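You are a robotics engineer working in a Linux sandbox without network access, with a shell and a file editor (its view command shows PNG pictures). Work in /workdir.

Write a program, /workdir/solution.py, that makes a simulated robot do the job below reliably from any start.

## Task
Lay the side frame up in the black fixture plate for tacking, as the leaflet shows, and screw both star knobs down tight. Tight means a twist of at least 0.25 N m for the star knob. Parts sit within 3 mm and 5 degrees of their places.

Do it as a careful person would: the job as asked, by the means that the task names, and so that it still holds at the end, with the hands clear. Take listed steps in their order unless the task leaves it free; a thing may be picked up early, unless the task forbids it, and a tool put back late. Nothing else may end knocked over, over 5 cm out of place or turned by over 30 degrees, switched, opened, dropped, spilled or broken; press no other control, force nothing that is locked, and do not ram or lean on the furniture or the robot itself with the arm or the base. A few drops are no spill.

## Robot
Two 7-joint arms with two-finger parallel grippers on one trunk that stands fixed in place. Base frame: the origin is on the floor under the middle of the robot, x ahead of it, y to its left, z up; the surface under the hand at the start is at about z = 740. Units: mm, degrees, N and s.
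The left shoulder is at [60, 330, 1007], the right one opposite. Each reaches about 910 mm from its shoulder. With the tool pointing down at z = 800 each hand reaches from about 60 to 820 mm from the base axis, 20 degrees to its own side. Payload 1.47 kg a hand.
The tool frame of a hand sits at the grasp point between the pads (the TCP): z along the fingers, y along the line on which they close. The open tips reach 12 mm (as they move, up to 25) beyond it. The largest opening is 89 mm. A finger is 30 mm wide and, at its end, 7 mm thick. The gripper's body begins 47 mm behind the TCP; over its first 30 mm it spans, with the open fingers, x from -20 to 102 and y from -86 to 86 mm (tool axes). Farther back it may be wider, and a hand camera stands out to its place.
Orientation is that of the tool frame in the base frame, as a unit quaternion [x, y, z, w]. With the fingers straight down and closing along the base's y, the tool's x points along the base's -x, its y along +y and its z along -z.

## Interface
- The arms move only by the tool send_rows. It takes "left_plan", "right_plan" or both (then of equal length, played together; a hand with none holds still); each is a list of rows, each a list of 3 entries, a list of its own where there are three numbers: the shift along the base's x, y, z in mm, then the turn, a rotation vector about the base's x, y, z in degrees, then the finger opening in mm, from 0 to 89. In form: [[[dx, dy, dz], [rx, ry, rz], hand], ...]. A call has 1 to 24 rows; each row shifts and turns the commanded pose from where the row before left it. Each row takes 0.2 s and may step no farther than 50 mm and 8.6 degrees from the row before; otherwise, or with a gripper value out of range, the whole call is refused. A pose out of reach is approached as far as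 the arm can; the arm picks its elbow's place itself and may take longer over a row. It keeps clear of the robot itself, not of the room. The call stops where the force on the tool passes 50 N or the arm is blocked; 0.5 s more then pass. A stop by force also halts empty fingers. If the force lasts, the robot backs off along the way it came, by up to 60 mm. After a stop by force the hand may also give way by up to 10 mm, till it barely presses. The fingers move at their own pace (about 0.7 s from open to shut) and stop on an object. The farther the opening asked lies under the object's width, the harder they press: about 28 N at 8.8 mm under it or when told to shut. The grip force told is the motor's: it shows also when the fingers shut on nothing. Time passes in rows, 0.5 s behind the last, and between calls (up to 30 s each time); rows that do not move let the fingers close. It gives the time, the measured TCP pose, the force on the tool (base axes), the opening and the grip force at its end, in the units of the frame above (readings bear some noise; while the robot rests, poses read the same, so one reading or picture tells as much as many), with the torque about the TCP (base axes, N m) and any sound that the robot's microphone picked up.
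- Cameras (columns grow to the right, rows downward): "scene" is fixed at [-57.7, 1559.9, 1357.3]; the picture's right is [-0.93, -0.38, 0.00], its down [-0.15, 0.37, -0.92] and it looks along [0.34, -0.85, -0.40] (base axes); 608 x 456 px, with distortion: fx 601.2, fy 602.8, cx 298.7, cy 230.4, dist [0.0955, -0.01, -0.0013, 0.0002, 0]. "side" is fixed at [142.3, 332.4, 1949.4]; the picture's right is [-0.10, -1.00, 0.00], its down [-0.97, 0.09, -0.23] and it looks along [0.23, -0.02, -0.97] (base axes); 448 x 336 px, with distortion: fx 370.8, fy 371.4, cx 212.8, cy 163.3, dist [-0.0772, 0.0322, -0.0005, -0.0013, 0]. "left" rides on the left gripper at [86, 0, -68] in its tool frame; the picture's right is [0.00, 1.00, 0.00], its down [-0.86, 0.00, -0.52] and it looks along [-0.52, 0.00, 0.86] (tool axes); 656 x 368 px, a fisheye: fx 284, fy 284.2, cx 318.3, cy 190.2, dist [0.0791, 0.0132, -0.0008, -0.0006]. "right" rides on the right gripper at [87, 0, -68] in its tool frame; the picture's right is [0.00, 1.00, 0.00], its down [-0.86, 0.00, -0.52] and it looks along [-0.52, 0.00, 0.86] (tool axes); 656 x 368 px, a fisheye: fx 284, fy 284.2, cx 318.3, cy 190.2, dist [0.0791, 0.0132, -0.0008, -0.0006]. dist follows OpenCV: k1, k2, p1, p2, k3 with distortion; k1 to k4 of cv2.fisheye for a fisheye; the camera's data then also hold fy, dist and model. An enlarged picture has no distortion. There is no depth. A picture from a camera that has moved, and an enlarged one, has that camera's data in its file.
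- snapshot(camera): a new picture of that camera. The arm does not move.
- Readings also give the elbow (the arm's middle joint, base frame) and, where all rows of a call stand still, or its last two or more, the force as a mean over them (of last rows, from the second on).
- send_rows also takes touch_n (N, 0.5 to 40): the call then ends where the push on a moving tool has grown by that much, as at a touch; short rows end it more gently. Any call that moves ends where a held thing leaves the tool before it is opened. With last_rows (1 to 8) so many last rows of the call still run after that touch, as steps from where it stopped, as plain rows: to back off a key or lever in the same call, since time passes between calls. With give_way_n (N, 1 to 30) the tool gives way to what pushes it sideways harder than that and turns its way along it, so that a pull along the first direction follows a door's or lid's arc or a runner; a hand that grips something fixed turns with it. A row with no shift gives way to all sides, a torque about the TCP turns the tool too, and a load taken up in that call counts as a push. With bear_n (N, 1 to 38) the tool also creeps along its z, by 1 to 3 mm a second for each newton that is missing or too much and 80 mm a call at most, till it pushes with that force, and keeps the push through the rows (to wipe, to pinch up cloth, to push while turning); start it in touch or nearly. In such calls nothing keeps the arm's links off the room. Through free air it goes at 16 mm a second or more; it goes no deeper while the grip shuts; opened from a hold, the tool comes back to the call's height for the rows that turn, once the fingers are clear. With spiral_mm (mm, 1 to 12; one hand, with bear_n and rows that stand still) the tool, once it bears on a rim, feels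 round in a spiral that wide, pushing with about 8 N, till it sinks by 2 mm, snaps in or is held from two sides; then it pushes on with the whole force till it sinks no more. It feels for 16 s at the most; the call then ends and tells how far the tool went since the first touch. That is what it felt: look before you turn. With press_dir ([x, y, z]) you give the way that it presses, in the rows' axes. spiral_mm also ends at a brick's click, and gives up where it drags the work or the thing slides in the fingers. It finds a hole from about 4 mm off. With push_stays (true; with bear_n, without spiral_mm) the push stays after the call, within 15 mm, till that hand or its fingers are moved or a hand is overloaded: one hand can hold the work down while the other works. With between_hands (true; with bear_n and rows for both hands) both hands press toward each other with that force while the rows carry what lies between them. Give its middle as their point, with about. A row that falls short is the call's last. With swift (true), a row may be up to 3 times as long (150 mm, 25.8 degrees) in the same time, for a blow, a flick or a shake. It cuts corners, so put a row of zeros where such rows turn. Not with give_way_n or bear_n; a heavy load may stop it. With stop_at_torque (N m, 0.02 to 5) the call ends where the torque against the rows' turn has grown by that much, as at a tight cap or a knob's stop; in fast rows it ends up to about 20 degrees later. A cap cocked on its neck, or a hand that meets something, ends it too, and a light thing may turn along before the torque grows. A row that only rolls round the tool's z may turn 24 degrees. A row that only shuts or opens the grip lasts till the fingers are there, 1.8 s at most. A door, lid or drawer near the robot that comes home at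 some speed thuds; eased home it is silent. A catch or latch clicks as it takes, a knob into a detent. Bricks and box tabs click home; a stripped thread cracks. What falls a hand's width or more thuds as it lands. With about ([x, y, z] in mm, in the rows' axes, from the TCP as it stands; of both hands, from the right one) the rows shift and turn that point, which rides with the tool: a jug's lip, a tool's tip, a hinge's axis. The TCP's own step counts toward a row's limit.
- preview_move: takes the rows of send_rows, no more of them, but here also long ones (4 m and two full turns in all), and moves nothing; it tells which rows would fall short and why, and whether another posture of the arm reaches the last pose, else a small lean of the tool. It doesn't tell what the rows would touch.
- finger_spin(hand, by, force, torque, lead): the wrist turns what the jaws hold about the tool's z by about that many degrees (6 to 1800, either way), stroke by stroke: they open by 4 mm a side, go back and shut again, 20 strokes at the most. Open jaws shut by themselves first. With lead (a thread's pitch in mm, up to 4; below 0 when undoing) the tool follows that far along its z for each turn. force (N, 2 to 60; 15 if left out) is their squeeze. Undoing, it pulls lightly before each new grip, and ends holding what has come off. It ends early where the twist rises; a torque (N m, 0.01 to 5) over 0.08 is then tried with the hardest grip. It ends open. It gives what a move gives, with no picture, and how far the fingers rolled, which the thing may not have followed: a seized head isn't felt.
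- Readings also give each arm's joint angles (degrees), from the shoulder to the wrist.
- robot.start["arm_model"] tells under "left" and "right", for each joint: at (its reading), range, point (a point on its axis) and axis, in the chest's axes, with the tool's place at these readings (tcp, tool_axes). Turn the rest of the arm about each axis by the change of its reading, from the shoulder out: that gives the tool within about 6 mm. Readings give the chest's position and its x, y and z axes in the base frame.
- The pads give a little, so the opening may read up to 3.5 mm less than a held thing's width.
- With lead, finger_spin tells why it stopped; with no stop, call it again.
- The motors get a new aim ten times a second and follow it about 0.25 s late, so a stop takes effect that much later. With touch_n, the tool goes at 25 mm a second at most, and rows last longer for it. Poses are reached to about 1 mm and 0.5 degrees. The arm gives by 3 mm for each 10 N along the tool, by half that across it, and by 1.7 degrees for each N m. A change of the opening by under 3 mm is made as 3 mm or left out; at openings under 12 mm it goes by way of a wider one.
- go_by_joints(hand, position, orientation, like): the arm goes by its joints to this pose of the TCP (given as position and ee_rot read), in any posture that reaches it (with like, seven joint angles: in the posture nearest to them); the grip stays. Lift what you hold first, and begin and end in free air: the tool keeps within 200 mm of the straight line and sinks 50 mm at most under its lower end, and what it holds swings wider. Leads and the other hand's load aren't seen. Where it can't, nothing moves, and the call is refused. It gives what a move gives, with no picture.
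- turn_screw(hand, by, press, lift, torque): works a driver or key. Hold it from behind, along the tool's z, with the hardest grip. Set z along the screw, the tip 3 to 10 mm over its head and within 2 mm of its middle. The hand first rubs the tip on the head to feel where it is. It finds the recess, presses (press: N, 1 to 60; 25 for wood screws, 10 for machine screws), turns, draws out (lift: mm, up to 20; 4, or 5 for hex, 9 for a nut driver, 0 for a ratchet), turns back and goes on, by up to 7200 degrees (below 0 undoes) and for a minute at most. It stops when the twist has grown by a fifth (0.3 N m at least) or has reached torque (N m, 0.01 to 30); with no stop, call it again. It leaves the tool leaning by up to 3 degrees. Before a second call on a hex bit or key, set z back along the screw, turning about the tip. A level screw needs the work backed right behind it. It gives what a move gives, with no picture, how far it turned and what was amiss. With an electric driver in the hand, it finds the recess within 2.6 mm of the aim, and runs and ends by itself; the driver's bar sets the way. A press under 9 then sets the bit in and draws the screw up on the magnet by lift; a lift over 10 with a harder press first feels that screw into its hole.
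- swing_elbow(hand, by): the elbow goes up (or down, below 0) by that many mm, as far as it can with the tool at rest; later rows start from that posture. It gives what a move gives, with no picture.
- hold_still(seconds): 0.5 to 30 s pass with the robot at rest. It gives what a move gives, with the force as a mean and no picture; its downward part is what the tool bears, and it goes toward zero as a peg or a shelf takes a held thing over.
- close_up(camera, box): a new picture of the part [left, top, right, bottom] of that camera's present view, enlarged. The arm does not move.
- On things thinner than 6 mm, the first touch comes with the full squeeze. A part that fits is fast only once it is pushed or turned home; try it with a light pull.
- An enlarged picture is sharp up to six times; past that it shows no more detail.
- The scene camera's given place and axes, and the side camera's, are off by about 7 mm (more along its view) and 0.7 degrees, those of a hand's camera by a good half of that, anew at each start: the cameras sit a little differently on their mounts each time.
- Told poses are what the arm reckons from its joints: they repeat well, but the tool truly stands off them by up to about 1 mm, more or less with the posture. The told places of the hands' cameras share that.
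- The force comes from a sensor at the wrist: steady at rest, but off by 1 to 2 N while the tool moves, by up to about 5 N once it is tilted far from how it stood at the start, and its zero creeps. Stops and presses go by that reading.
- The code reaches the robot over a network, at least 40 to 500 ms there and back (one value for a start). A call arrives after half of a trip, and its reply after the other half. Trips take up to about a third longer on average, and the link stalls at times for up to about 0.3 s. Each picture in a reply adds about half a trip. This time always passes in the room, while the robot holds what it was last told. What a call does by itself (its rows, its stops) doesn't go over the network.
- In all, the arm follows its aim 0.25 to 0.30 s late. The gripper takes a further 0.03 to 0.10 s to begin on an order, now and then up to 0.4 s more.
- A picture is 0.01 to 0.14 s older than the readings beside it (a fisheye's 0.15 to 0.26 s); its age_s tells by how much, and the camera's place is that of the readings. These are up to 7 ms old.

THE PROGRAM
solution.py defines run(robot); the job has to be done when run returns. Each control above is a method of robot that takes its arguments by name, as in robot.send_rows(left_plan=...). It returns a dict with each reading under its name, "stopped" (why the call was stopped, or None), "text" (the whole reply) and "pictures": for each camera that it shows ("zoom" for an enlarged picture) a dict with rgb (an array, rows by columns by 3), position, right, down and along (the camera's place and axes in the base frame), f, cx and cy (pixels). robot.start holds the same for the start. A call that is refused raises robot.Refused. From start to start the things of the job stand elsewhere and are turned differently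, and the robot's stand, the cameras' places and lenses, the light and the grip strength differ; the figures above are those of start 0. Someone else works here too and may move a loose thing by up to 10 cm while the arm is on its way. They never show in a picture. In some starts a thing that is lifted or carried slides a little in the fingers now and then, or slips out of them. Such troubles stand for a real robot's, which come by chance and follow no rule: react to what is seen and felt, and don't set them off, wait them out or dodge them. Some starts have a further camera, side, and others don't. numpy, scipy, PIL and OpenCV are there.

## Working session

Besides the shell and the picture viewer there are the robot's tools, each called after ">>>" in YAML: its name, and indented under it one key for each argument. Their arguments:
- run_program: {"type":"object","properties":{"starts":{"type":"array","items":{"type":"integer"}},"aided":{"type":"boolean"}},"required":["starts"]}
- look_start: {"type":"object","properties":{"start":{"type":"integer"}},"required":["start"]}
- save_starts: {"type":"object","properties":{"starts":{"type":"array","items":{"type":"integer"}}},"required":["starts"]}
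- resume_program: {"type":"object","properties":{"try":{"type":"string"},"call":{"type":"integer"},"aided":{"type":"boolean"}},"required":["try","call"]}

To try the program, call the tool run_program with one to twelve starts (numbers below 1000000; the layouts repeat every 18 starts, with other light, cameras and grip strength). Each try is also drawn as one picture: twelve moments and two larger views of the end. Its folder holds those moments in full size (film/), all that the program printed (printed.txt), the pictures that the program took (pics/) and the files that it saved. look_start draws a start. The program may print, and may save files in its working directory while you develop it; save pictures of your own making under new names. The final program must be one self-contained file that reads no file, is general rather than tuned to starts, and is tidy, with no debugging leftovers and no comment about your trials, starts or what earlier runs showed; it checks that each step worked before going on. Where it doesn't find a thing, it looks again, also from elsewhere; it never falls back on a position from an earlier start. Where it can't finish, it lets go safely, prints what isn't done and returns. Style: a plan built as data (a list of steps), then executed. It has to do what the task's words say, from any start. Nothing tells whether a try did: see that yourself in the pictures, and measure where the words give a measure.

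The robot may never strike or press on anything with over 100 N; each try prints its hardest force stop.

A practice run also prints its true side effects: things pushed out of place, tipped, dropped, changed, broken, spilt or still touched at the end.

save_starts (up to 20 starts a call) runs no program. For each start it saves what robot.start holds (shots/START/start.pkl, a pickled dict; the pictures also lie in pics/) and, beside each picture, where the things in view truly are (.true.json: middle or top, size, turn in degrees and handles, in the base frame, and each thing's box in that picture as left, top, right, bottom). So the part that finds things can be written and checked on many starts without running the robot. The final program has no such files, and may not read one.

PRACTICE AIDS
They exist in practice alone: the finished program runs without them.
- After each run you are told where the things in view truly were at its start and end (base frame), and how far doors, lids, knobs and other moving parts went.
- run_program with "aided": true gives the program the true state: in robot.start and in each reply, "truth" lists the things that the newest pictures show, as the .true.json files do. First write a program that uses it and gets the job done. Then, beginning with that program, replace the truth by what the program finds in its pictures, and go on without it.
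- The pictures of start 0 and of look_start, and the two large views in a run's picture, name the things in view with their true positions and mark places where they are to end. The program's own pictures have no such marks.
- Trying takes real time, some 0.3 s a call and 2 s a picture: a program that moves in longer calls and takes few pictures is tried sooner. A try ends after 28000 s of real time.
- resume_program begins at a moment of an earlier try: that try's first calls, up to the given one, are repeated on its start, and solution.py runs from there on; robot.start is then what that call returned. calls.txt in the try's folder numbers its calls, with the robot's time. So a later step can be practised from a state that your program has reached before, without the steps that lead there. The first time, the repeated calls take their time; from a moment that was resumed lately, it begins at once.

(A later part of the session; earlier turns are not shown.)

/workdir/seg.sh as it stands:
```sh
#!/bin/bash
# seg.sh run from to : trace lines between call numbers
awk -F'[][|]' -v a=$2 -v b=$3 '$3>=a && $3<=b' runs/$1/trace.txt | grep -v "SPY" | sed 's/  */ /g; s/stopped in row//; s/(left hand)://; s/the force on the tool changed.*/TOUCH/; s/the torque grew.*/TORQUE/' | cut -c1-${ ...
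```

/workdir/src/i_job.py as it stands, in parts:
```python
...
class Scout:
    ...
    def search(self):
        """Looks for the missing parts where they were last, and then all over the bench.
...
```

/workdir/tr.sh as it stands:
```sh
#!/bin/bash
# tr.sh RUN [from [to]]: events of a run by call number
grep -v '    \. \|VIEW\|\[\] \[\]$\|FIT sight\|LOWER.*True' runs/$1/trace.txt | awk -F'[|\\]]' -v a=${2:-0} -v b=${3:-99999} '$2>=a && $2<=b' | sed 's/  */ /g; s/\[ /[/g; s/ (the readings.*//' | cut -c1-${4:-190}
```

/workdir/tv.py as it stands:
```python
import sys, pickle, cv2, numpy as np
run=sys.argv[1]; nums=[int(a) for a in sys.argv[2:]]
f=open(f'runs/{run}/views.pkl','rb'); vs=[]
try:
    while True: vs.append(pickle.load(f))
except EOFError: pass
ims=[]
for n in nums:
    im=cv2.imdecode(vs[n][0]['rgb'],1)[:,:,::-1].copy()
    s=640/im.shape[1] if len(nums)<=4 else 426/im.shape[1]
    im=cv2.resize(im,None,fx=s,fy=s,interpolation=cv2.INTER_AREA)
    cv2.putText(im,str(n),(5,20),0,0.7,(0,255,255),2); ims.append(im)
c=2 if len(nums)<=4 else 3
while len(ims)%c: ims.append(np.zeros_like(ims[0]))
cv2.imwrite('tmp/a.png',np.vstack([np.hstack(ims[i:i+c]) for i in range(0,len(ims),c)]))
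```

```bash
cd /workdir && ./tr.sh 019_start16 90 | grep -v 'FIND\|DRIVE\|no pin' | head -30; grep -B5 'did not shut' runs/019_start16/trace.txt | cut -c1-200 | sed 's/  */ /g' | head -24
```

```text
[205|103] STEP pin (-80, 140)
[215|107] FIT refit PIN view 23 d [-0.48 -0.1 0. 0. 0. 0. ] sup [0.67 1. ]
[215|107] MOVE pin left direct 5.1 pick [578.9 -205.4 805.9 135. 15. ] 21 put [372.6 289.6 812.9 -179.9 15. ] 21
[218|109] FIT refit PIN view 24 d [0.2 -0.13 0. 0. 0. 0. ] sup [0.67 1. ]
[233|118] INJECTED pin [561.5 7. 912.9 150.5 14.8]
[233|118] TROUBLE the pin was dropped for a test
[252|129] ANY pin [26, 27, 28, 29] spot [589.5 -25. 745. ] sure 0.38 mid [592.18 -31.98 783.32] z [-0.06 -0.08 0.99] truth locating pin [591.0, -5.0, 749.0] 97
[252|129] MOVE pin left ASIDE 26.8 pick [589.7 -35.4 824. 53.6 5.9] 21 put [375. -100. 822.8 30. 0. ] 21
[288|137] TROUBLE the fingers did not shut on the pin
[311|151] ANY pin [31, 32, 33, 34] spot [589.6 -23.5 745. ] sure 0.37 mid [586.07 -31.01 781.47] z [-0.2 -0.01 0.98] truth locating pin [591.0, -5.0, 749.0] 97
[311|151] MOVE pin left ASIDE 26.8 pick [580.9 -31.4 806.8 -2.2 11.7] 21 put [375. -75. 807.8 -0. 0. ] 21
[347|158] TROUBLE the fingers did not shut on the pin
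[370|170] ANY pin [36, 37, 38, 39] spot [589. -23.7 745. ] sure 0.37 mid [591.59 -32.13 781.42] z [-0.07 -0.12 0.99] truth locating pin [591.0, -5.0, 749.0] 97
[370|170] MOVE pin left ASIDE 27.4 pick [588.6 -37.1 821.9 -117.7 8.2] 21 put [375. -100. 822.8 -120. 0. ] 21
[411|179] TROUBLE the fingers did not shut on the pin
[435|193] ANY pin [41, 42, 43, 44] spot [588.1 -24.8 745. ] sure 0.36 mid [592.2 -30.29 783.21] z [-0.08 0.11 0.99] truth locating pin [591.0, -5.0, 749.0] 97
[435|193] MOVE pin left ASIDE 26.4 pick [588.9 -26. 823.7 125.2 7.6] 21 put [375. -75. 822.8 90. 0. ] 21
[470|198] TROUBLE the fingers did not shut on the pin
[489|210] ANY pin [46, 47, 48, 49] spot [588.8 -26. 745. ] sure 0.34 mid [601.61 -10.95 769.62] z [0.36 0.76 0.55] truth locating pin [591.0, -5.0, 749.0] 97
[520|225] ANY pin [50, 51, 52, 53] spot [532.8 -90. 768. ] sure 0.42 mid [592.12 -5.13 752.98] z [0.16 0.99 -0.01] truth locating pin [591.0, -5.0, 749.0] 97
[538|227] FIT refit PIN view 54 d [1.86 -0.52 0. 0. 0. 0. ] sup [0.72 1. ]
[538|227] MOVE pin left direct 5.1 pick [603.4 -157.2 805.9 135. 15. ] 21 put [372.7 290.3 812.9 165.1 15. ] 21
[540|229] FIT refit PIN view 55 d [-0.56 -0.78 0. 0. 0. 0. ] sup [0.67 1. ]
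[575|249] STEP pin (-80, -140)
[606|261] ANY pin [58, 59, 60, 61] spot [596.12 -1.13 745. ] sure 0.43 mid [593.5 -4.85 752.68] z [0.11 0.99 -0.02] truth locating pin [591.0, -5.0, 749.0] 97
[640|271] TROUBLE too many tries at the pin (-80, -140)
[285|133] . l [590.2 -34.8 824. 54.1 5.7] J [ 42 43 -8 80 -1 58 -90] F [0.6, -0.8, -0.7] M 0.02 gap 21.2 
[286|134] . l [590.2 -34.7 824.2 53.5 5.7] J [ 42 43 -8 80 -1 58 -90] F [0.7, -0.6, -0.7] M 0.02 gap 21.2 
[286|135] . l [590.2 -34.7 824.2 53.5 5.7] J [ 42 43 -8 80 -1 58 -90] F [0.6, -0.5, -0.6] M 0.02 gap 21.2 
[287|136] . l [589.6 -35.4 824.4 53.4 6.3] J [ 42 43 -8 80 -1 58 -90] F [0.3, -0.1, -0.4] M 0.01 gap 21.2 
[288|137] . l [589.6 -35.5 824.4 53.4 6.3] J [ 42 43 -8 80 -1 58 -90] F [0.4, -0.1, -0.4] M 0.01 gap 0.0 
[288|137] TROUBLE the fingers did not shut on the pin
--
[340|154] . l [581. -32.2 866.6 -2.2 12.1] J [ 33 31 5 94 -15 47 -136] F [0.8, -0.2, -0.3] M 0.03 gap 20.8 
[344|155] . l [580. -31.3 806.2 -2.1 11.6] J [ 33 37 5 96 -16 40 -134] F [0.6, -0.3, -0.3] M 0.03 gap 20.8 
[345|156] . l [581.7 -30.8 806.2 -2.1 11.6] J [ 32 37 5 95 -16 40 -134] F [0.4, -0.3, -0.6] M 0.03 gap 20.8 
[346|157] . l [581. -31.7 806.3 -2.2 11.7] J [ 32 36 5 96 -16 39 -134] F [0.3, -0.2, -0.3] M 0.03 gap 20.8 
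[347|158] . l [581. -31.7 807.1 -2.2 11.8] J [ 32 36 5 96 -16 39 -134] F [0.5, -0.5, -0.4] M 0.04 gap 0.0 
[347|158] TROUBLE the fingers did not shut on the pin
--
[408|175] . l [ 587.7 -37.4 821.5 -117.6 8.2] J [ 60 48 -33 78 18 61 90] F [0.5, -0.3, -0.3] M 0.02 gap 20.4 
[408|176] . l [ 588.4 -36.6 822. -118.1 8.2] J [ 60 48 -33 79 18 60 89] F [0.4, -0.6, -0.2] M 0.03 gap 20.4 
[409|177] . l [ 589. -37.9 821.6 -117.6 8.1] J [ 60 49 -33 78 18 61 90] F [0.7, 0.0, -0.4] M 0.03 gap 20.4 
[410|178] . l [ 588. -36.7 821.7 -117.6 8.1] J [ 60 48 -33 78 18 61 90] F [0.5, -0.4, -0.4] M 0.03 gap 20.4 
[411|179] . l [ 588.1 -36.8 821.7 -117.6 8.6] J [ 60 48 -33 78 18 61 90] F [0.5, -0.5, -0.5] M 0.03 gap 0.0 
[411|179] TROUBLE the fingers did not shut on the pin
--
[461|194] . l [588.5 -25.9 904.9 125.2 7.7] J [ 39 30 -7 88 8 55 -26] F [0.3, -0.6, -0.7] M 0.01 gap 88.8 
[462|195] . l [588.4 -25.8 904.6 125.1 7.7] J [ 39 30 -7 88 8 55 -26] F [0.5, -0.8, -0.2] M 0.01 gap 88.8 
[464|196] . l [588.4 -25.8 904.6 125.1 7.7] J [ 39 30 -7 88 8 55 -26] F [0.6, -0.7, -0.3] M 0.0 gap 21.2 
```

```bash
cd /workdir && python t24.py 019_start16:0: 019_start16:5: ; cp tmp/a.png tmp/b.png; python tv.py 019_start16 26 27 28 29; python - <<'E'
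import cv2,numpy as np
a=cv2.imread('tmp/a.png'); b=cv2.imread('tmp/b.png')
q=[a[y+170:y+470,x+170:x+470] for y in (0,640) for x in (0,640)]
q=cv2.resize(np.hstack(q),(1040,260),interpolation=cv2.INTER_AREA)
cv2.imwrite('tmp/a.png',np.vstack([q,b]))
E
```

```text
019_start16 0 pin 0 s sure 0.38 [592.18 -31.98 783.32] [-0.06 -0.08  0.99] | locating pin [591.0, -5.0, 749.0] 97
019_start16 5 pin 0 s sure 0.42 [592.12  -5.13 752.98] [ 0.16  0.99 -0.01] | locating pin [591.0, -5.0, 749.0] 97
```

View /workdir/tmp/a.png

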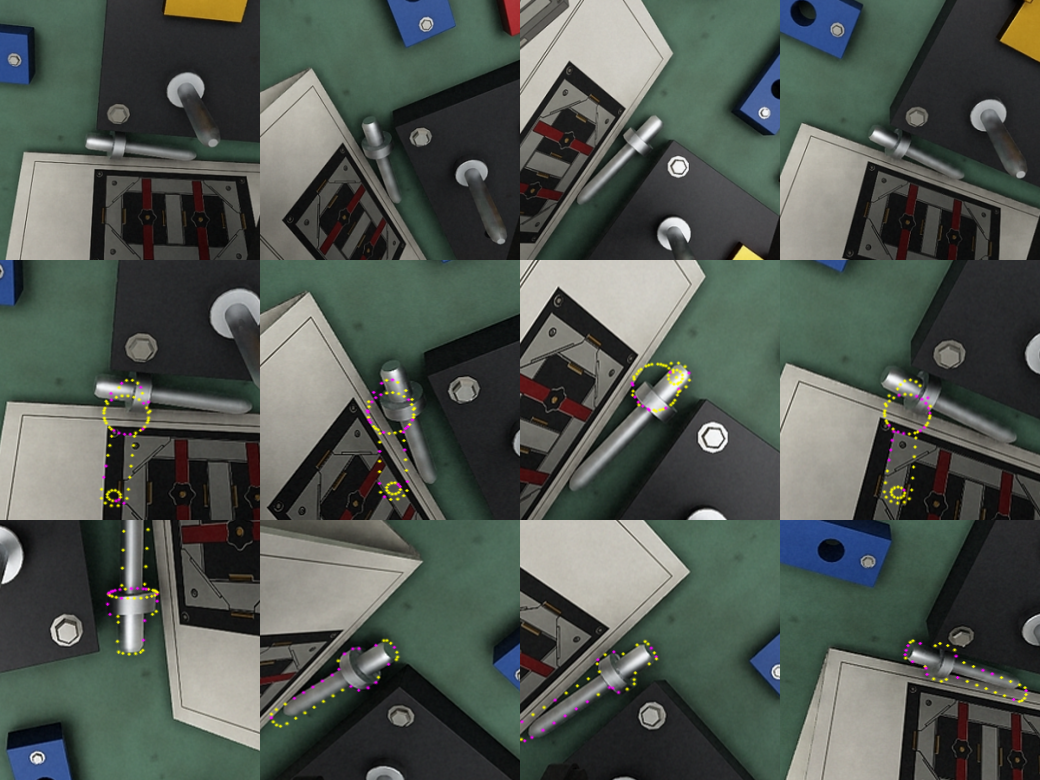

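```bash
cd /workdir && ./tr.sh 019_start15 44 | grep -v 'DRIVE\|no collar\|STEP\|FIND.*\[\] \|FIT refit.*sup \[0.[5-9]\|FIT refit.*sup \[1\|direct' | cut -c1-175| head -60
```

```text
[98|53] FIND pin rack 740.0 [(683.0, -77.0, -90.0)] [0.84]
[98|53] FIND rail 740.0 [(582.0, 738.0, -13.0), (661.0, 618.0, 3.0)] [0.95, 0.78, 0.16, 0.16, 0.16, 0.14]
[98|53] FIND cross tube 740.0 [(599.0, -270.0, 29.0), (440.0, -91.0, 4.0), (479.0, -159.0, 6.0)] [0.86, 0.86, 0.78, 0.47, 0.34, 0.28]
[98|53] FIND gusset 740.0 [(732.0, 496.0, -123.0), (461.0, 535.0, 144.0), (416.0, 263.0, -16.0), (596.0, 475.0, 138.0)] [0.95, 0.85, 0.73, 0.66, 0.33, 0.17]
[98|53] FIND clamp bar 740.0 [(576.0, -45.0, 85.0), (636.0, -60.0, -89.0)] [0.92, 0.79, 0.23, 0.23, 0.21, 0.2]
[98|53] FIND collar 740.0 [(410.0, 92.0, -0.0), (461.0, 136.0, -0.0)] [0.98, 0.9]
[98|53] FIND star knob 740.0 [(386.0, 443.0, -22.0), (500.0, -18.0, 4.0)] [0.9, 0.81]
[98|53] FIND pin 740.0 [(739.0, 23.0, -0.0), (468.0, -236.0, -0.0), (800.0, -54.0, -0.0), (748.0, 144.0, -0.0)] [0.93, 0.86, 0.83, 0.78, 0.14, 0.11]
[98|53] SURVEY [array([604.8, 250.8, 740. , -0. , 0. ]), array([607. , 250.5, 740. , -0.1, 0. ])] [array([0.06, 1.24, -12.12, -0.25, 0.01, 0.15]), array([1.65, 2.13, -0.47, -0
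[144|67] INJECTED pin [635.4 -13.9 841.2 143.6 0.1]
[144|67] TROUBLE the pin was dropped for a test
[179|87] ANY pin [19, 20, 21, 22] spot [795.4 6.1 745. ] sure 0.32 mid [788.37 34.05 755.32] z [0.09 -0.97 -0.25] truth locating pin [737.0, 22.0, 782.0] 0
[216|101] ANY pin [23, 24, 25, 26] spot [823.4 42.1 745. ] sure 0.28 mid [797.09 75.82 794.39] z [0.18 0.21 0.96] truth locating pin [737.0, 22.0, 782.0] 0
[248|115] ANY pin [28, 29, 30, 31] spot [640.85 266.73 778. ] sure 0.23 mid [605.98 227.55 806.35] z [-0.17 0.51 0.84] truth locating pin [746.0, 143.0, 782.0] 0
[275|126] ANY pin [32, 33, 34, 35] spot [592.85 274.73 790. ] sure 0.24 mid [600.83 228.1 810.94] z [-0.24 0.27 0.93] truth locating pin [746.0, 143.0, 782.0] 0
[313|144] ANY pin [38, 39, 40, 41] spot [384.91 442.81 769. ] sure 0.18 mid [393.38 448.6 805.19] z [0.19 0.1 0.98] truth corner gusset [437.0, 550.0, 751.0] 0
[346|160] ANY pin [43, 44, 45, 46] spot [508.9 418.76 770. ] sure 0.19 mid [600.66 408.75 811.76] z [-0.32 -0.38 0.87] truth corner gusset [574.0, 493.0, 751.0] 0
[386|179] ANY pin [50, 51, 52, 53] spot [692.91 428.69 770. ] sure 0.21 mid [610.51 390.36 827.3 ] z [-0.11 -0.15 0.98] truth corner gusset [574.0, 493.0, 751.0] 0
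[418|194] ANY pin [54, 55, 56, 57] spot [692.91 380.69 770. ] sure 0.3 mid [619.87 304.13 891.99] z [0.04 -0.05 1. ] truth locating pin [746.0, 143.0, 782.0] 0
[429|196] FIND pin 765.0 [(723.0, 162.0, -0.0)] [0.69, 0.31, 0.29, 0.13, 0.09, 0.09]
[436|200] FIT refit PIN view 59 d [6.01 -2.33 0. 0. 0. 0. ] sup [0.19 1. ]
[436|200] TROUBLE the pin is no longer where it was
[462|216] ANY pin [61, 62, 63, 64] spot [639.26 125.5 778. ] sure 0.23 mid [607.82 98.57 811.9 ] z [-0.51 0.2 0.84] truth locating pin [746.0, 143.0, 782.0] 0
[492|229] ANY pin [65, 66, 67, 68] spot [591.26 129.5 790. ] sure 0.24 mid [607.58 96.15 813.94] z [-0.47 0.11 0.88] truth locating pin [746.0, 143.0, 782.0] 0
[523|243] ANY pin [70, 71, 72, 73] spot [640.85 266.73 778. ] sure 0.25 mid [605.86 227.84 814.19] z [-0.1 0.27 0.96] truth locating pin [746.0, 143.0, 782.0] 0
[550|254] ANY pin [74, 75, 76, 77] spot [592.85 274.73 790. ] sure 0.24 mid [598.16 227.75 811.1 ] z [-0.18 0.3 0.94] truth corner gusset [442.0, 253.0, 751.0] 0
[587|272] ANY pin [80, 81, 82, 83] spot [384.91 442.81 769. ] sure 0.24 mid [427.96 540.48 751.1 ] z [-0.54 -0.83 -0.1 ] truth corner gusset [437.0, 550.0, 751.0] 0
[620|288] ANY pin [85, 86, 87, 88] spot [500.9 414.76 770. ] sure 0.2 mid [598.38 416.21 790.92] z [-0.91 -0.35 -0.21] truth corner gusset [574.0, 493.0, 751.0] 0
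[660|307] ANY pin [92, 93, 94, 95] spot [688.91 432.69 770. ] sure 0.21 mid [614.16 412.01 810.08] z [-0.15 -0.5 0.85] truth corner gusset [574.0, 493.0, 751.0] 0
[693|322] ANY pin [96, 97, 98, 99] spot [700.91 388.69 770. ] sure 0.23 mid [605.5 313.92 886.71] z [-0.01 -0.11 0.99] truth corner gusset [442.0, 253.0, 751.0] 0
[703|324] FIND pin 765.0 [(723.0, 162.0, -0.0)] [0.62, 0.31, 0.23, 0.16, 0.1, 0.1]
[709|328] FIT refit PIN view 101 d [5.65 -1.68 0. 0. 0. 0. ] sup [0.14 1. ]
[709|328] TROUBLE the pin is no longer where it was
[711|330] STRUCK pin [800.4 -54. 740. -0. 0. ]
[734|344] FIND pin 740.0 [(797.0, -54.0, -0.0)] [0.7, 0.33, 0.14, 0.14, 0.13, 0.09]
[734|344] ANY pin [103, 104, 105, 106] spot [639.41 125.99 778. ] sure 0.23 mid [606.66 98.5 811.23] z [-0.49 0.21 0.84] truth locating pin [746.0, 143.0, 782.0] 0
[764|357] ANY pin [107, 108, 109, 110] spot [595.41 113.99 790. ] sure 0.26 mid [650.77 0.37 757.93] z [-0.26 0.96 0.15] truth clamp bar [636.0, -61.0, 747.0] 0
[774|359] STRUCK pin [748. 144.2 740. -0. 0. ]
[797|373] FIND pin 740.0 [(745.0, 144.0, -0.0)] [0.75, 0.32, 0.28, 0.22, 0.18, 0.15]
[797|373] ANY pin [112, 113, 114, 115] spot [640.85 266.73 778. ] sure 0.23 mid [603.61 246.74 827.52] z [-0.2 0.02 0.98] truth corner gusset [442.0, 253.0, 751.0] 0
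[825|384] ANY pin [116, 117, 118, 119] spot [592.85 274.73 790. ] sure 0.21 mid [594.51 245.4 826.44] z [-0.14 -0.01 0.99] truth corner gusset [442.0, 253.0, 751.0] 0
[862|402] ANY pin [122, 123, 124, 125] spot [384.91 442.81 769. ] sure 0.18 mid [394.93 452.9 804.7 ] z [0.04 -0.01 1. ] truth corner gusset [437.0, 550.0, 751.0] 0
[896|418] ANY pin [127, 128, 129, 130] spot [500.9 414.76 770. ] sure 0.19 mid [595.26 416.37 790.78] z [-0.84 -0.46 -0.3 ] truth corner gusset [574.0, 493.0, 751.0] 0
[938|437] ANY pin [134, 135, 136, 137] spot [680.91 424.69 770. ] sure 0.21 mid [610.99 391.29 826.3 ] z [-0.2 -0.05 0.98] truth corner gusset [574.0, 493.0, 751.0] 0
[972|452] ANY pin [138, 139, 140, 141] spot [692.91 380.69 770. ] sure 0.23 mid [604.15 308.94 895.95] z [0.1 -0.04 0.99] truth corner gusset [442.0, 253.0, 751.0] 0
[1025|475] ANY pin [146, 147, 148, 149] spot [800.8 38.73 745. ] sure 0.33 mid [794.98 33.97 759.44] z [0.01 0.94 0.35] truth locating pin [737.0, 22.0, 782.0] 0
[1066|493] ANY pin [150, 151, 152, 153] spot [840.8 14.73 745. ] sure 0.3 mid [830.17 -6.86 748.97] z [-0.99 0.11 -0.08] truth locating pin [798.0, -55.0, 782.0] 0
[1108|513] ANY pin [156, 157, 158, 159] spot [608.74 -117.19 745. ] sure 0.5 mid [623.04 -109.38 757. ] z [0.92 0.25 0.29] truth locating pin [622.0, -110.0, 757.0] 74
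[1146|519] MOVE clamp bar left ASIDE 31.1 pick [636. -60.2 767.6 92.7 0. ] 28 put [500. 675. 767.6 180. 0. ] 33
[1175|532] MOVE pin right ASIDE 47.2 pick [633.1 -108.8 774.2 -162.7 24.1] 21 put [575. -188.7 796.5 -90. 50. ] 21
[1201|537] TROUBLE the fingers met something on their way to the pin
[1228|553] ANY pin [163, 164, 165, 166] spot [617.1 -108.76 745. ] sure 0.49 mid [628.08 -91.16 748.08] z [0.49 0.87 -0.09] truth locating pin [627.0, -91.0, 749.0] 97
[1228|553] MOVE pin left ASIDE 51.1 pick [633.1 -80.9 770.3 60.9 45.2] 21 put [429.9 13.4 791.4 30. 50. ] 21
[1394|629] INJECTED pin [569.5 370.1 904.3 177.2 15.1]
[1394|629] TROUBLE the pin was dropped for a test
[1428|647] ANY pin [176, 177, 178, 179] spot [757.5 362.1 745. ] sure 0.61 mid [766.18 360.93 750.29] z [0.99 -0.09 -0.12] truth locating pin [767.0, 360.0, 749.0] 97
[1428|647] MOVE pin left ASIDE 78.9 pick [745.4 362.3 770.8 174.9 3.2] 33 put [450. 329.1 770.7 90. 3. ] 33
[1488|672] ANY pin [181, 182, 183, 184] spot [446. 322. 745.] sure 0.38 mid [445.99 302.08 750.29] z [-0.08 -1. -0.01] truth locating pin [446.0, 301.0, 750.0] 92
[1488|672] MOVE pin left ASIDE 47.9 pick [450.8 311. 771.9 -94.7 51.4] 33 put [431.1 385.9 772.5 -30. 40. ] 33
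[1608|722] FIT measure_slide PIN view 190 d [-0. 0. 2.26 -0. 0. 0. ] sup [0.5 0.56]
```

```bash
cd /workdir && ./tr.sh 019_start17 44 | grep -v 'no collar\|STEP\|FIND.*\[\] \|FIT refit.*sup \[0.[5-9]\|FIT refit.*sup \[1\|direct' | cut -c1-175| head -50
```

```text
[105|50] FIND pin rack 740.0 [(531.0, -228.0, -90.0)] [0.87]
[105|50] FIND rail 740.0 [(373.0, 450.0, -0.0), (449.0, 551.0, 13.0)] [0.95, 0.9, 0.16, 0.15, 0.12, 0.12]
[105|50] FIND cross tube 740.0 [(415.0, -397.0, -35.0), (288.0, -384.0, 53.0), (604.0, -121.0, 87.0)] [0.96, 0.86, 0.79, 0.25, 0.24, 0.19]
[105|50] FIND gusset 740.0 [(520.0, 335.0, 64.0), (439.0, 351.0, 145.0), (281.0, 106.0, -44.0), (289.0, 337.0, 125.0)] [0.83, 0.8, 0.79, 0.79, 0.12, 0.09]
[105|50] FIND clamp bar 740.0 [(454.0, -189.0, 84.0), (304.0, -227.0, -24.0)] [0.98, 0.97, 0.24, 0.23, 0.22, 0.21]
[105|50] FIND collar 740.0 [(284.0, -122.0, -0.0), (285.0, 181.0, -0.0)] [0.98, 0.96, 0.13]
[105|50] FIND star knob 740.0 [(369.0, -133.0, 12.0), (305.0, 245.0, -28.0)] [0.97, 0.83, 0.14, 0.08]
[105|50] FIND pin 740.0 [(308.0, -48.0, -0.0), (602.0, 35.0, -0.0), (552.0, -373.0, -0.0), (578.0, -321.0, -0.0)] [0.92, 0.86, 0.85, 0.77, 0.23, 0.19]
[105|50] SURVEY [array([454.7, 100. , 740. , -0. , 0. ]), array([456.9, 99.8, 740. , -0. , 0. ])] [array([-2.41, -4.52, -0.06, -0.33, 0.01, -0.16]), array([2.86, -1.24, 3.83, 
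[148|61] INJECTED pin [588. 109.3 843.2 155. 0.4]
[148|61] TROUBLE the pin was dropped for a test
[173|74] ANY pin [19, 20, 21, 22] spot [616. 85.3 745. ] sure 0.51 mid [615.3 103.94 748.47] z [0.17 0.98 -0.11] truth locating pin [615.0, 105.0, 749.0] 97
[173|74] MOVE pin left ASIDE 76.9 pick [611.9 83.2 768.7 80.2 3.7] 33 put [575. 420.9 770.7 90. 3. ] 33
[234|99] ANY pin [24, 25, 26, 27] spot [575. 424. 745.] sure 0.51 mid [576.82 442.71 748.17] z [-0. 0.99 -0.12] truth locating pin [577.0, 443.0, 749.0] 97
[234|99] MOVE pin left ASIDE 50.9 pick [576.4 454.7 770.1 90.2 46.7] 21 put [473.2 650. 791.4 180. 50. ] 21
[265|108] TROUBLE the pin slipped out of the fingers
[265|108] DRIVE the pin slipped out of the fingers goal [575.9 454.7 796.1 90.4 46.9] n 2 [-29.7 41.64 0. 92.72 41.43 76.68 -141.23]
[297|125] ANY pin [29, 30, 31, 32] spot [628.4 435. 745. ] sure 0.53 mid [621.04 455.05 749.09] z [-0.41 0.9 -0.13] truth locating pin [621.0, 455.0, 749.0] 97
[297|125] MOVE pin left ASIDE 49.5 pick [616.8 466.7 770.8 114. 47.8] 21 put [586.6 445.1 791.4 -120. 50. ] 21
[375|152] SHORT [534.9 240. 837.8 165. 0. ] 2 "-17.0, -354.0, 1294.0]\nleft joints allow a turn about the tool's z of: [180.0, -190.0]\nchest position: [0.0, -0.0, 1006.9]\nch
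[375|152] TROUBLE the left hand did not get through: it bears on something
[375|152] DRIVE the left hand did not get through: it bears on something goal [534.9 240. 837.8 165. 0. ] n 1 [10.76 12.8 0. 123.96 0. 43.24 -4.26]
[382|153] SHORT [615.5 182.6 817.8 45.1 0. ] 24 "_elbow: [-17.0, -354.0, 1294.0]\nleft joints allow a turn about the tool's z of: [90.0, -330.0]\nchest position: [0.1, 0.2, 10
[453|184] FIT refit PIN view 38 d [4.18 1.09 0. 0. 0. 0. ] sup [0.33 1. ]
[453|184] TROUBLE the pin is no longer where it was
[481|197] ANY pin [40, 41, 42, 43] spot [637. 183. 745.] sure 0.5 mid [617.75 171.87 749.79] z [-0.84 -0.53 -0.12] truth locating pin [618.0, 172.0, 749.0] 97
[481|197] MOVE pin left ASIDE 44.0 pick [623.1 176. 772.6 -147.7 57.1] 33 put [585.9 418.9 772.5 -120. 40. ] 33
[614|247] SHORT [376.9 239.8 838. -120. 0. ] 2 "5.8, -149.1, 1173.9]\nright joints allow a turn about the tool's z of: [180.0, -200.0]\nchest position: [-0.1, -0.1, 1006.9]\nc
[614|247] TROUBLE the right hand did not get through: it bears on something
[614|247] DRIVE the right hand did not get through: it bears on something goal [376.9 239.8 838. -120. 0. ] n 1 [60.92 43.21 0. 76.03 0.01 60.74 0.92]
[620|248] SHORT [254.9 250.2 841.5 -4.8 0. ] 24 "right_elbow: [235.9, -163.0, 1178.9]\nright joints allow a turn about the tool's z of: [300.0, -100.0]\nchest position: [0.1, 
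[647|256] FIT refit PIN view 49 d [0. 0. 0. 0. 0. 0.] sup [0. 1.]
[647|256] TROUBLE the pin is no longer where it was
[653|260] STRUCK star knob [304.6 244.7 740. -27.8 0. ]
[686|277] FIND star knob 740.0 [(318.0, 220.0, 11.0)] [0.81, 0.22, 0.15]
[686|277] FIND pin 765.0 [(512.0, -2.0, -0.0)] [0.84, 0.33, 0.18, 0.16, 0.14, 0.06]
[691|279] FIT refit PIN view 55 d [0. 0. 0. 0. 0. 0.] sup [0. 1.]
[691|279] TROUBLE the pin is no longer where it was
[717|293] ANY pin [57, 58, 59, 60] spot [467.8 -33.86 790. ] sure 0.23 mid [450.75 -53.92 812.56] z [0.46 0.03 0.89] truth locating pin [535.0, -40.0, 789.0] 0
[748|306] ANY pin [61, 62, 63, 64] spot [419.8 -41.86 778. ] sure 0.21 mid [369.56 -124.72 790.83] z [-0.46 -0.02 0.89] truth clamp bar [452.0, -189.0, 747.0] 0
[783|320] ANY pin [66, 67, 68, 69] spot [466.76 123.99 790. ] sure 0.23 mid [453.95 5.74 790.99] z [-0.06 0.95 -0.31] truth locating pin [535.0, -40.0, 789.0] 0
[813|331] ANY pin [70, 71, 72, 73] spot [430.76 95.99 778. ] sure 0.25 mid [455.23 38.51 815.31] z [-0.06 -0.04 1. ] truth locating pin [535.0, -40.0, 789.0] 0
[848|347] ANY pin [75, 76, 77, 78] spot [258.73 304.09 745. ] sure 0.53 mid [275.93 295.74 748.91] z [0.98 -0.15 -0.1 ] truth locating pin [276.0, 295.0, 749.0] 97
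[848|347] MOVE pin left ASIDE 87.5 pick [252.8 300.6 774.8 171.4 15.9] 33 put [283.8 -59.4 776.7 30. 17. ] 33
[927|376] ANY pin [80, 81, 82, 83] spot [280. -62. 745.] sure 0.47 mid [263.9 -71.11 748.57] z [-0.85 -0.51 -0.11] truth locating pin [264.0, -71.0, 749.0] 97
[927|376] MOVE pin left ASIDE 43.3 pick [269.4 -66.6 771.3 -149.7 56.5] 33 put [300. 21.9 772.5 -90. 40. ] 33
[940|377] SHORT [298.1 -158.9 834.5 -179.7 48.5] 24 "_elbow: [58.0, -288.1, 1302.0]\nleft joints allow a turn about the tool's z of: [120.0, -250.0]\nchest position: [0.1, 0.2
[941|378] SHORT [268.7 -65.4 826.3 -149.7 56.5] 21 "]\nright_elbow: [58.0, -288.1, 1302.0]\nleft joints allow a turn about the tool's z of: [120.0, -250.0]\nchest position: [0
[942|379] SHORT [268.7 -65.4 826.3 -149.7 56.5] 20 "5.9]\nright_elbow: [58.0, -288.1, 1302.0]\nleft joints allow a turn about the tool's z of: [120.0, 0.0]\nchest position: [0
[942|379] TROUBLE the left hand does not reach
```

```bash
cd /workdir && ./seg.sh 019_start17 139 156 150; ./seg.sh 019_start17 240 250 150; ./seg.sh 019_start17 376 382 150; grep -o 'SHORT.*' runs/019_start17/trace.txt | wc -l; tail -5 runs/019_start17/calls.txt | cut -c1-200
```

```text
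[351|139] . l [301.3 -10.2 869.9 100.3 31.1] J [ 75 -12 -19 156 51 11 -73] F [0.6, -0.5, -0.5] M -0.06 gap 20.8 
[352|140] . l [301. -10.5 870.4 100.3 31.1] J [ 56 -11 0 155 59 14 -78] F [0.9, -0.2, -0.4] M -0.09 gap 20.8 
[353|141] . l [301.1 -10.3 870.3 100.3 31.1] J [ 56 -11 0 155 59 14 -78] F [0.9, 0.0, -0.5] M -0.1 gap 20.8 
[355|142] . l [301.1 -10.3 870.3 100.3 31.1] J [ 56 -11 0 155 59 14 -78] F [0.9, -0.1, -0.5] M -0.09 gap 88.8 
[355|143] VIEW 33
[355|143] FIT refit PIN view 33 d [-2.32 0.12 0. 0. 0. 0. ] sup [0.69 1. ]
[355|143] MOVE pin left direct 0.0 pick [305.3 -48. 802.8 120. 0. ] 21 put [534.8 240. 809.8 165. 0. ] 21
[359|144] . l [306. -47.3 863.9 119.7 0.4] J [ 42 5 15 130 -2 45 -2] F [1.1, 0.4, 0.0] M -0.02 gap 88.8 
[359|145] VIEW 34
[359|145] FIT refit PIN view 34 d [-0.26 -0.3 0. 0. 0. 0. ] sup [0.67 1. ]
[360|146] . l [304.1 -48.9 863.7 120.3 0.3] J [ 42 5 15 130 -2 46 -1] F [0.6, -0.1, -0.5] M -0.01 gap 88.8 
[362|147] . l [304.2 -48.9 863.8 120.3 0.3] J [ 42 5 15 130 -2 46 -1] F [0.4, -0.1, -0.7] M -0.01 gap 20.8 
[366|148] . l [305.3 -48.4 803. 119.7 0.3] J [ 43 12 14 132 -5 36 0] F [1.0, -0.2, -0.6] M -0.01 gap 20.8 
[368|149] . l [305.3 -48.3 802.8 119.7 0.3] J [ 43 12 14 132 -5 36 0] F [1.1, 0.0, -0.5] M -0.01 gap 9.6 
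[369|150] . l [304.9 -48.1 824.9 119.7 0.2] J [ 42 9 15 132 -4 40 0] F [0.7, 0.0, -0.7] M -0.01 gap 9.6 
[374|151] . l [534.8 239.9 849.8 164.9 0.3] J [ 17 12 -6 124 2 45 -6] F [0.6, -0.5, -0.7] M -0.02 gap 9.6 
[375|152] . l [539.9 238.4 846.3 165.5 0.3] J [ 17 13 -6 123 2 44 -5] F [3.0, -1.7, 9.9] M 0.0 gap 9.6 
[375|152] SHORT [534.9 240. 837.8 165. 0. ] 2 "-17.0, -354.0, 1294.0]\nleft joints allow a turn about the tool's z of: [180.0, -190.0]\nchest position
[375|152] TROUBLE the left hand did not get through: it bears on something
[375|152] DRIVE the left hand did not get through: it bears on something goal [534.9 240. 837.8 165. 0. ] n 1 [ 10.76 12.8 0. 123.96 0. 43.24 -4.26]
[382|153] . l [611.5 184.8 809.2 44.9 0.4] J [ 5 30 12 103 -8 47 -115] F [0.5, 0.1, 0.1] M -0.02 gap 9.6 
[382|153] SHORT [615.5 182.6 817.8 45.1 0. ] 24 "_elbow: [-17.0, -354.0, 1294.0]\nleft joints allow a turn about the tool's z of: [90.0, -330.0]\nches
[384|154] . l [623.8 174.2 838.2 30. 0.3] J [ 3 31 15 98 -10 52 -128] F [0.8, -0.1, -1.2] M -0.01 gap 9.6 
[387|155] . l [625.1 174.3 809.1 30. 0.3] J [ 3 33 15 99 -11 49 -128] F [0.9, 0.1, -0.4] M -0.01 gap 9.6  12  TOUCH
[388|156] . l [625.1 174.2 809.1 30. 0.3] J [ 3 34 14 98 -11 50 -128] F [0.6, -0.2, 0.1] M -0.01 gap 20.8 
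[599|240] . r [ 577.6 -322.5 801.9 179.8 0.2] J [-12 23 13 117 -8 41 6] F [-0.2, -1.0, -0.4] M 0.02 gap 20.8 
[600|241] . r [ 578. -321.4 802. -179.7 0.1] J [-12 23 13 117 -8 41 6] F [-0.4, -1.0, -0.3] M 0.02 gap 20.8 
[601|242] . r [ 577.4 -321.2 803.1 -180. 0.1] J [-12 23 13 117 -8 41 6] F [-0.1, -1.0, 0.0] M 0.02 gap 20.8 
[603|243] . r [ 577.2 -321.5 803. 179.8 0.1] J [-12 23 13 117 -8 41 7] F [-0.3, -1.0, -0.6] M 0.02 gap 9.6 
[604|244] . r [ 576.9 -321.2 823.4 179.8 0.1] J [-12 20 14 116 -7 44 6] F [-0.4, -1.2, 0.7] M 0.01 gap 9.6 
[610|245] . r [ 463. 190.8 926.5 -128.7 0.2] J [ 37 44 26 64 -19 76 10] F [0.1, -0.9, -1.3] M 0.01 gap 9.6 
[612|246] . r [ 376.4 239.9 850.1 -119.7 0.3] J [ 41 46 30 75 -24 65 13] F [-0.4, -0.7, -0.9] M 0.01 gap 9.6 
[614|247] . r [ 377.5 242. 848.2 -120.3 0.3] J [ 41 47 30 74 -24 65 13] F [-1.6, -3.4, 12.4] M 0.01 gap 9.6 
[614|247] SHORT [ 376.9 239.8 838. -120. 0. ] 2 "5.8, -149.1, 1173.9]\nright joints allow a turn about the tool's z of: [180.0, -200.0]\nchest positio
[614|247] TROUBLE the right hand did not get through: it bears on something
[614|247] DRIVE the right hand did not get through: it bears on something goal [ 376.9 239.8 838. -120. 0. ] n 1 [60.92 43.21 0. 76.03 0.01 60.74 0.92
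[620|248] . r [254.9 248.1 831. -4.6 0.5] J [ 34 48 51 89 -41 63 -81] F [0.0, -0.7, -1.0] M 0.01 gap 9.6 
[620|248] SHORT [254.9 250.2 841.5 -4.8 0. ] 24 "right_elbow: [235.9, -163.0, 1178.9]\nright joints allow a turn about the tool's z of: [300.0, -100.0
[622|249] . r [249.6 249.9 838.1 -0.1 0.5] J [ 34 48 52 88 -40 65 -85] F [-0.6, -1.2, -1.2] M 0.01 gap 9.6 
[624|250] . r [249.9 249.3 820.5 -0.1 0.2] J [ 34 49 51 89 -42 62 -84] F [-0.2, -0.9, -0.2] M 0.01 gap 9.6  9 (right hand): TOUCH
[927|376] VIEW 83
[927|376] FIND pin 740.0 [] [0.24, 0.18, 0.15, 0.12, 0.1, 0.08]
[927|376] FIND pin 765.0 [] [0.1, 0.1, 0.09]
[927|376] ANY pin [80, 81, 82, 83] spot [280. -62. 745.] sure 0.47 mid [263.9 -71.11 748.57] z [-0.85 -0.51 -0.11] truth locating pin [264.0, -71.0, 7
[927|376] MOVE pin left ASIDE 43.3 pick [ 269.4 -66.6 771.3 -149.7 56.5] 33 put [300. 21.9 772.5 -90. 40. ] 33
[940|377] . l [ 166.5 -178.7 863.7 71.3 19. ] J [ 83 9 -7 129 26 29 -54] F [1.2, -0.3, -0.4] M -0.08 gap 88.4 
[940|377] SHORT [ 298.1 -158.9 834.5 -179.7 48.5] 24 "_elbow: [58.0, -288.1, 1302.0]\nleft joints allow a turn about the tool's z of: [120.0, -250.0]\
[941|378] . l [ 167.6 -179.5 865. 71.3 19.3] J [ 83 9 -7 129 26 29 -54] F [1.2, -0.7, -0.3] M -0.11 gap 88.4 
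[941|378] SHORT [ 268.7 -65.4 826.3 -149.7 56.5] 21 "]\nright_elbow: [58.0, -288.1, 1302.0]\nleft joints allow a turn about the tool's z of: [120.0, -
[942|379] . l [ 167.1 -179.8 864.8 71.8 19.7] J [ 83 9 -7 129 27 28 -55] F [1.5, -0.8, -0.1] M -0.12 gap 88.4 
[942|379] SHORT [ 268.7 -65.4 826.3 -149.7 56.5] 20 "5.9]\nright_elbow: [58.0, -288.1, 1302.0]\nleft joints allow a turn about the tool's z of: [120.0
[942|379] TROUBLE the left hand does not reach
[942|379] DRIVE the left hand does not reach goal [ 268.7 -65.4 826.3 -149.7 56.5] n 28 [ 85.06 26.28 0. 117.66 -52.22 75.45 149.63]
[942|379] MOVE pin left ASIDE 48.4 pick [253. -76.1 770.5 30.3 46.5] 21 put [300. 23.2 791.4 90. 50. ] 21
[951|380] . l [252.6 -75.8 825.2 30.2 46.7] J [ 97 22 -14 120 -43 64 -37] F [1.2, -0.4, 0.4] M 0.08 gap 88.4 
[952|381] . l [252.7 -74.6 825. 30.2 46.7] J [ 97 22 -14 121 -43 64 -37] F [0.9, -0.4, 0.3] M 0.07 gap 88.4 
[954|382] . l [252.7 -74.6 825. 30.2 46.7] J [ 97 22 -14 121 -43 64 -37] F [1.2, -0.4, 0.3] M 0.07 gap 21.2 
7
888 2078.7 s send_rows
889 2079.0 s close_up
890 2082.7 s send_rows
891 2083.1 s close_up
892 2088.1 s send_rows
```

```bash
cd /workdir && ./tr.sh 019_start15 722 | grep -v 'DRIVE\|no collar\|STEP\|FIND.*\[\] \|FIT refit.*sup \[0.[5-9]\|FIT refit.*sup \[1\|direct\|sure 0.[012]' | cut -c1-175| head -40
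```

```text
[1608|722] FIT measure_slide PIN view 190 d [-0. 0. 2.26 -0. 0. 0. ] sup [0.5 0.56]
[1608|722] LOWER pin False off [-0.62 0.44 12.79 0.13 0.26 -0.23]
[1631|726] SHORT [520.1 116.7 875.2 135.2 39.4] 6 "\nright_elbow: [-3.1, -337.9, 1298.0]\nleft joints allow a turn about the tool's z of: [210.0, -270.0]\nchest position: [0.0
[1702|763] FIT refit RAIL view 195 d [-0.6 -0.62 0. 0. 0. -0.33] sup [0.07 0.9 ]
[1702|763] TROUBLE the rail is no longer where it was
[1705|765] FIND rail 740.0 [(663.0, 741.0, -13.0)] [0.9]
[1780|803] INJECTED cross tube [576.3 118.2 908.9 -178.3 0.3]
[1780|803] TROUBLE the cross tube was dropped for a test
[1803|816] ANY cross tube [203, 204, 205, 206] spot [560.3 34.2 745. ] sure 0.55 mid [524.19 34.46 767.48] z [-0.14 0.04 0.99] truth short cross tube [524.0, 34.0, 768.0] 8
[1803|816] MOVE cross tube left ASIDE 33.3 pick [525.1 35.1 793.5 176.6 2.6] 51 put [525. 579.5 785.6 -90. 10. ] 51
[1975|892] FIT measure_slide TUBE view 215 d [0. 0. 5.67 0. 0. 0. ] sup [0.34 0.78]
[1975|892] LOWER cross tube False off [0.48 0.15 36.83 0. -0.34 0.08]
[1983|895] FIT measure_slide TUBE view 216 d [-0. -0. 2.3 -0. -0. 0. ] sup [0.26 0.81]
[1983|895] LOWER cross tube False off [4.15 0.76 12.1 0.01 -8.95 -0.15]
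[1991|899] FIT measure_slide TUBE view 217 d [0. 0. 0.97 0. -0. 0. ] sup [0.22 0.81]
[1991|899] LOWER cross tube False off [0.6 0.41 19.19 0.11 -0.23 -0.26]
[1998|903] FIT measure_slide TUBE view 218 d [0. 0. -0.98 0. -0. -0. ] sup [0.17 0.81]
[1998|903] LOWER cross tube False off [1.46 1.4 8.62 0.23 -3.78 -0.72]
[2089|947] INJECTED gusset [630.9 381.3 896.7 -132.6 10.2]
[2089|947] TROUBLE the gusset was dropped for a test
[2113|960] ANY gusset [226, 227, 228, 229] spot [594.9 457.3 745. ] sure 0.62 mid [610.51 459.59 770.91] z [-0.01 0.32 0.95] truth corner gusset [590.0, 473.0, 765.0] 19
[2113|960] MOVE gusset left ASIDE 23.8 pick [587.2 482.5 783.7 -125.7 18.8] 15 put [534. 552.6 770.6 -150. 0. ] 15
[2181|988] SHORT [660.6 131.7 873.2 -135. 10. ] 2 "lbow: [-6.1, -342.9, 1296.9]\nleft joints allow a turn about the tool's z of: [270.0, -130.0]\nchest position: [-0.2, -0.1, 
[2181|988] TROUBLE the left hand did not get through: it bears on something
[2187|989] SHORT [393.1 -2.3 807.2 -90. 10. ] 20 "]\nright_elbow: [-6.1, -342.9, 1296.9]\nleft joints allow a turn about the tool's z of: [350.0, -80.0]\nchest position: [0.0,
[2496|1148] INJECTED collar [605.5 188.7 897.7 14.9 0.5]
[2496|1148] TROUBLE the collar was dropped for a test
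[2534|1168] ANY collar [253, 254, 255, 256] spot [797.5 40.7 745. ] sure 0.4 mid [789.32 8.1 752.57] z [0.83 -0.05 0.55] truth locating pin [685.0, 110.0, 789.0] 0
[2534|1168] MOVE collar left ASIDE 62.0 pick [791.3 8.5 773. 175.6 23.7] 36 put [525. 575. 772.9 -60. 40. ] 36
[2555|1174] TROUBLE the fingers did not shut on the collar
[2598|1197] ANY collar [258, 259, 260, 261] spot [819.1 8.6 745. ] sure 0.35 mid [815.5 2.76 752.42] z [-1. -0.05 0.02] truth locating pin [685.0, 110.0, 789.0] 0
[2598|1197] MOVE collar left ASIDE 56.9 pick [808.7 2.4 771.7 -177.1 48.7] 36 put [446.9 44.7 770.7 60. 0. ] 36
[2618|1202] TROUBLE the fingers met something on their way to the collar
[2651|1221] ANY collar [263, 264, 265, 266] spot [820.66 2.39 745. ] sure 0.35 mid [817.79 35.41 751.96] z [-1. 0.01 0.03] truth locating pin [685.0, 110.0, 789.0] 0
[2693|1236] ANY collar [268, 269, 270, 271] spot [821.79 35.41 745. ] sure 0.39 mid [831.69 38.16 754.76] z [-0.04 1. 0.05] truth locating pin [685.0, 110.0, 789.0] 0
[2745|1257] ANY collar [273, 274, 275, 276] spot [831.69 38.16 745. ] sure 0.4 mid [848.24 38.68 753.88] z [-0.02 1. 0.07] truth locating pin [685.0, 110.0, 789.0] 0
[2784|1274] ANY collar [278, 279, 280, 281] spot [848.24 30.68 745. ] sure 0.39 mid [817.13 2.85 752.02] z [1. -0.01 0.04] truth locating pin [685.0, 110.0, 789.0] 0
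[2826|1293] ANY collar [283, 284, 285, 286] spot [821.13 2.85 745. ] sure 0.36 mid [818.28 37.57 751.56] z [-1. 0.03 0.04] truth locating pin [685.0, 110.0, 789.0] 0
[2874|1314] ANY collar [288, 289, 290, 291] spot [822.28 37.57 745. ] sure 0.39 mid [817.68 2.68 751.73] z [-1. -0. 0.04] truth locating pin [685.0, 110.0, 789.0] 0
[2874|1314] MOVE collar right ASIDE 59.7 pick [804.5 3.4 771.9 -179.7 57.7] 36 put [530.8 -85. 769.8 120. 10. ] 36
```

```bash
cd /workdir && for r in 013_start0 014_start0 015_start0 016_start2 016_start5 017_start2 017_start5 018_start2 018_start8 018_start11 019_start17 018_start9 019_start12; do echo -n "$r: "; grep 'LOWER\|slipped out\|FIT measure_slide\|bears on' runs/$r/trace.txt | grep -v DRIVE | python3 -c "
import sys,re
o=[]
for l in sys.stdin:
    if 'LOWER' in l:
        m=re.search(r'LOWER (.*) (True|False) off \[(.*?)\]',l); v=m.group(3).split(); o.append(m.group(1).split()[-1][:3]+('' if m.group(2)=='True' else '!')+' '+str(round(float(v[2]))))
    elif 'measure' in l: o.append('(m'+str(round(float(re.search(r'd \[(.*?)\]',l).group(1).split()[2])-5))+')')
    elif 'bears' in l: o.append('BEARS')
    else: o.append('OUT:'+l.split()[3])
print(', '.join(o))"; done
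```

```text
013_start0: pin 0, pin 0, pin -1, pin 0, rai 0, rai 0, tub 0, tub 0, tub 0, gus 0, gus 0, gus 0, gus 0, bar 0, bar 0, col 0, col 2, kno 0, kno -1
014_start0: 
015_start0: 
016_start2: pin 0, pin 0, pin 0, pin 1, rai 0, rai 1, tub 0, tub 0, tub 1, gus 0, gus 1, gus 0, gus 0, OUT:clamp, bar 0, bar 3, col 0, col 0, kno 0
016_start5: OUT:pin, pin 0, pin 0, pin 0, OUT:pin
017_start2: pin 0, (m-11), pin! 15, pin -3, pin 0, pin 1, rai 0, OUT:rail, rai 1, tub 0, tub 0, tub 1, gus 0, gus 1, gus 0, gus 0, bar 0, bar 0, col 0, col 0, OUT:star, OUT:star
017_start5: pin 0, pin 0, pin 0, OUT:pin, pin 0, pin 0, rai 0, OUT:rail, rai 0, tub 0, tub 1, tub 0, gus 0, gus 0, gus 0, gus 0, bar 0, bar 0, col 0, col 0, kno -2, kno -2
018_start2: pin 0, pin 0, pin 0, pin 3, rai 0, rai 0, tub 1, tub 0, tub 0, gus 0, (m-6), gus 2, gus 0, gus 0, bar 0, bar 0, OUT:collar, col 2
018_start8: pin 0, pin 0, OUT:pin, pin 1
018_start11: pin 0, pin 0, pin 0, pin 0, rai -1, rai 0, (m1), tub! 37, tub 0, tub 0, tub 0, gus 0, gus 0, gus 0, gus 0, bar 0, bar 0, OUT:collar, col 0, col 0, kno 0, kno -1
019_start17: OUT:pin, BEARS, pin 0, pin 0, BEARS, pin 0, pin 0, rai 0, rai 0, tub 0, tub 0, tub 2, gus 0, gus 0, gus 0, gus 0, bar 0, bar 0, col 0, col 0, kno 1, kno -2
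018_start9: pin 0, pin 0, pin 0, (m0), pin! 18, pin -1, rai 0, rai 1, (m0), tub! 36, tub 0, (m3), tub! 39, tub 2, tub 0, gus 0, gus 0, gus 1, gus 0, bar 0, bar 0, col 0, col 0, kno -1, kno -1
019_start12: pin 0, pin 0, pin -1, (m-4), pin! 15, pin -1, rai 0, rai 0, tub 0, tub 0, tub 0, gus 0, gus 0, gus 0, gus 1, bar 0, bar 0, col 0, col 0, kno -1, kno -2grep: runs/014_start0/trace.txt: No such file or directory
grep: runs/015_start0/trace.txt: No such file or directory
```

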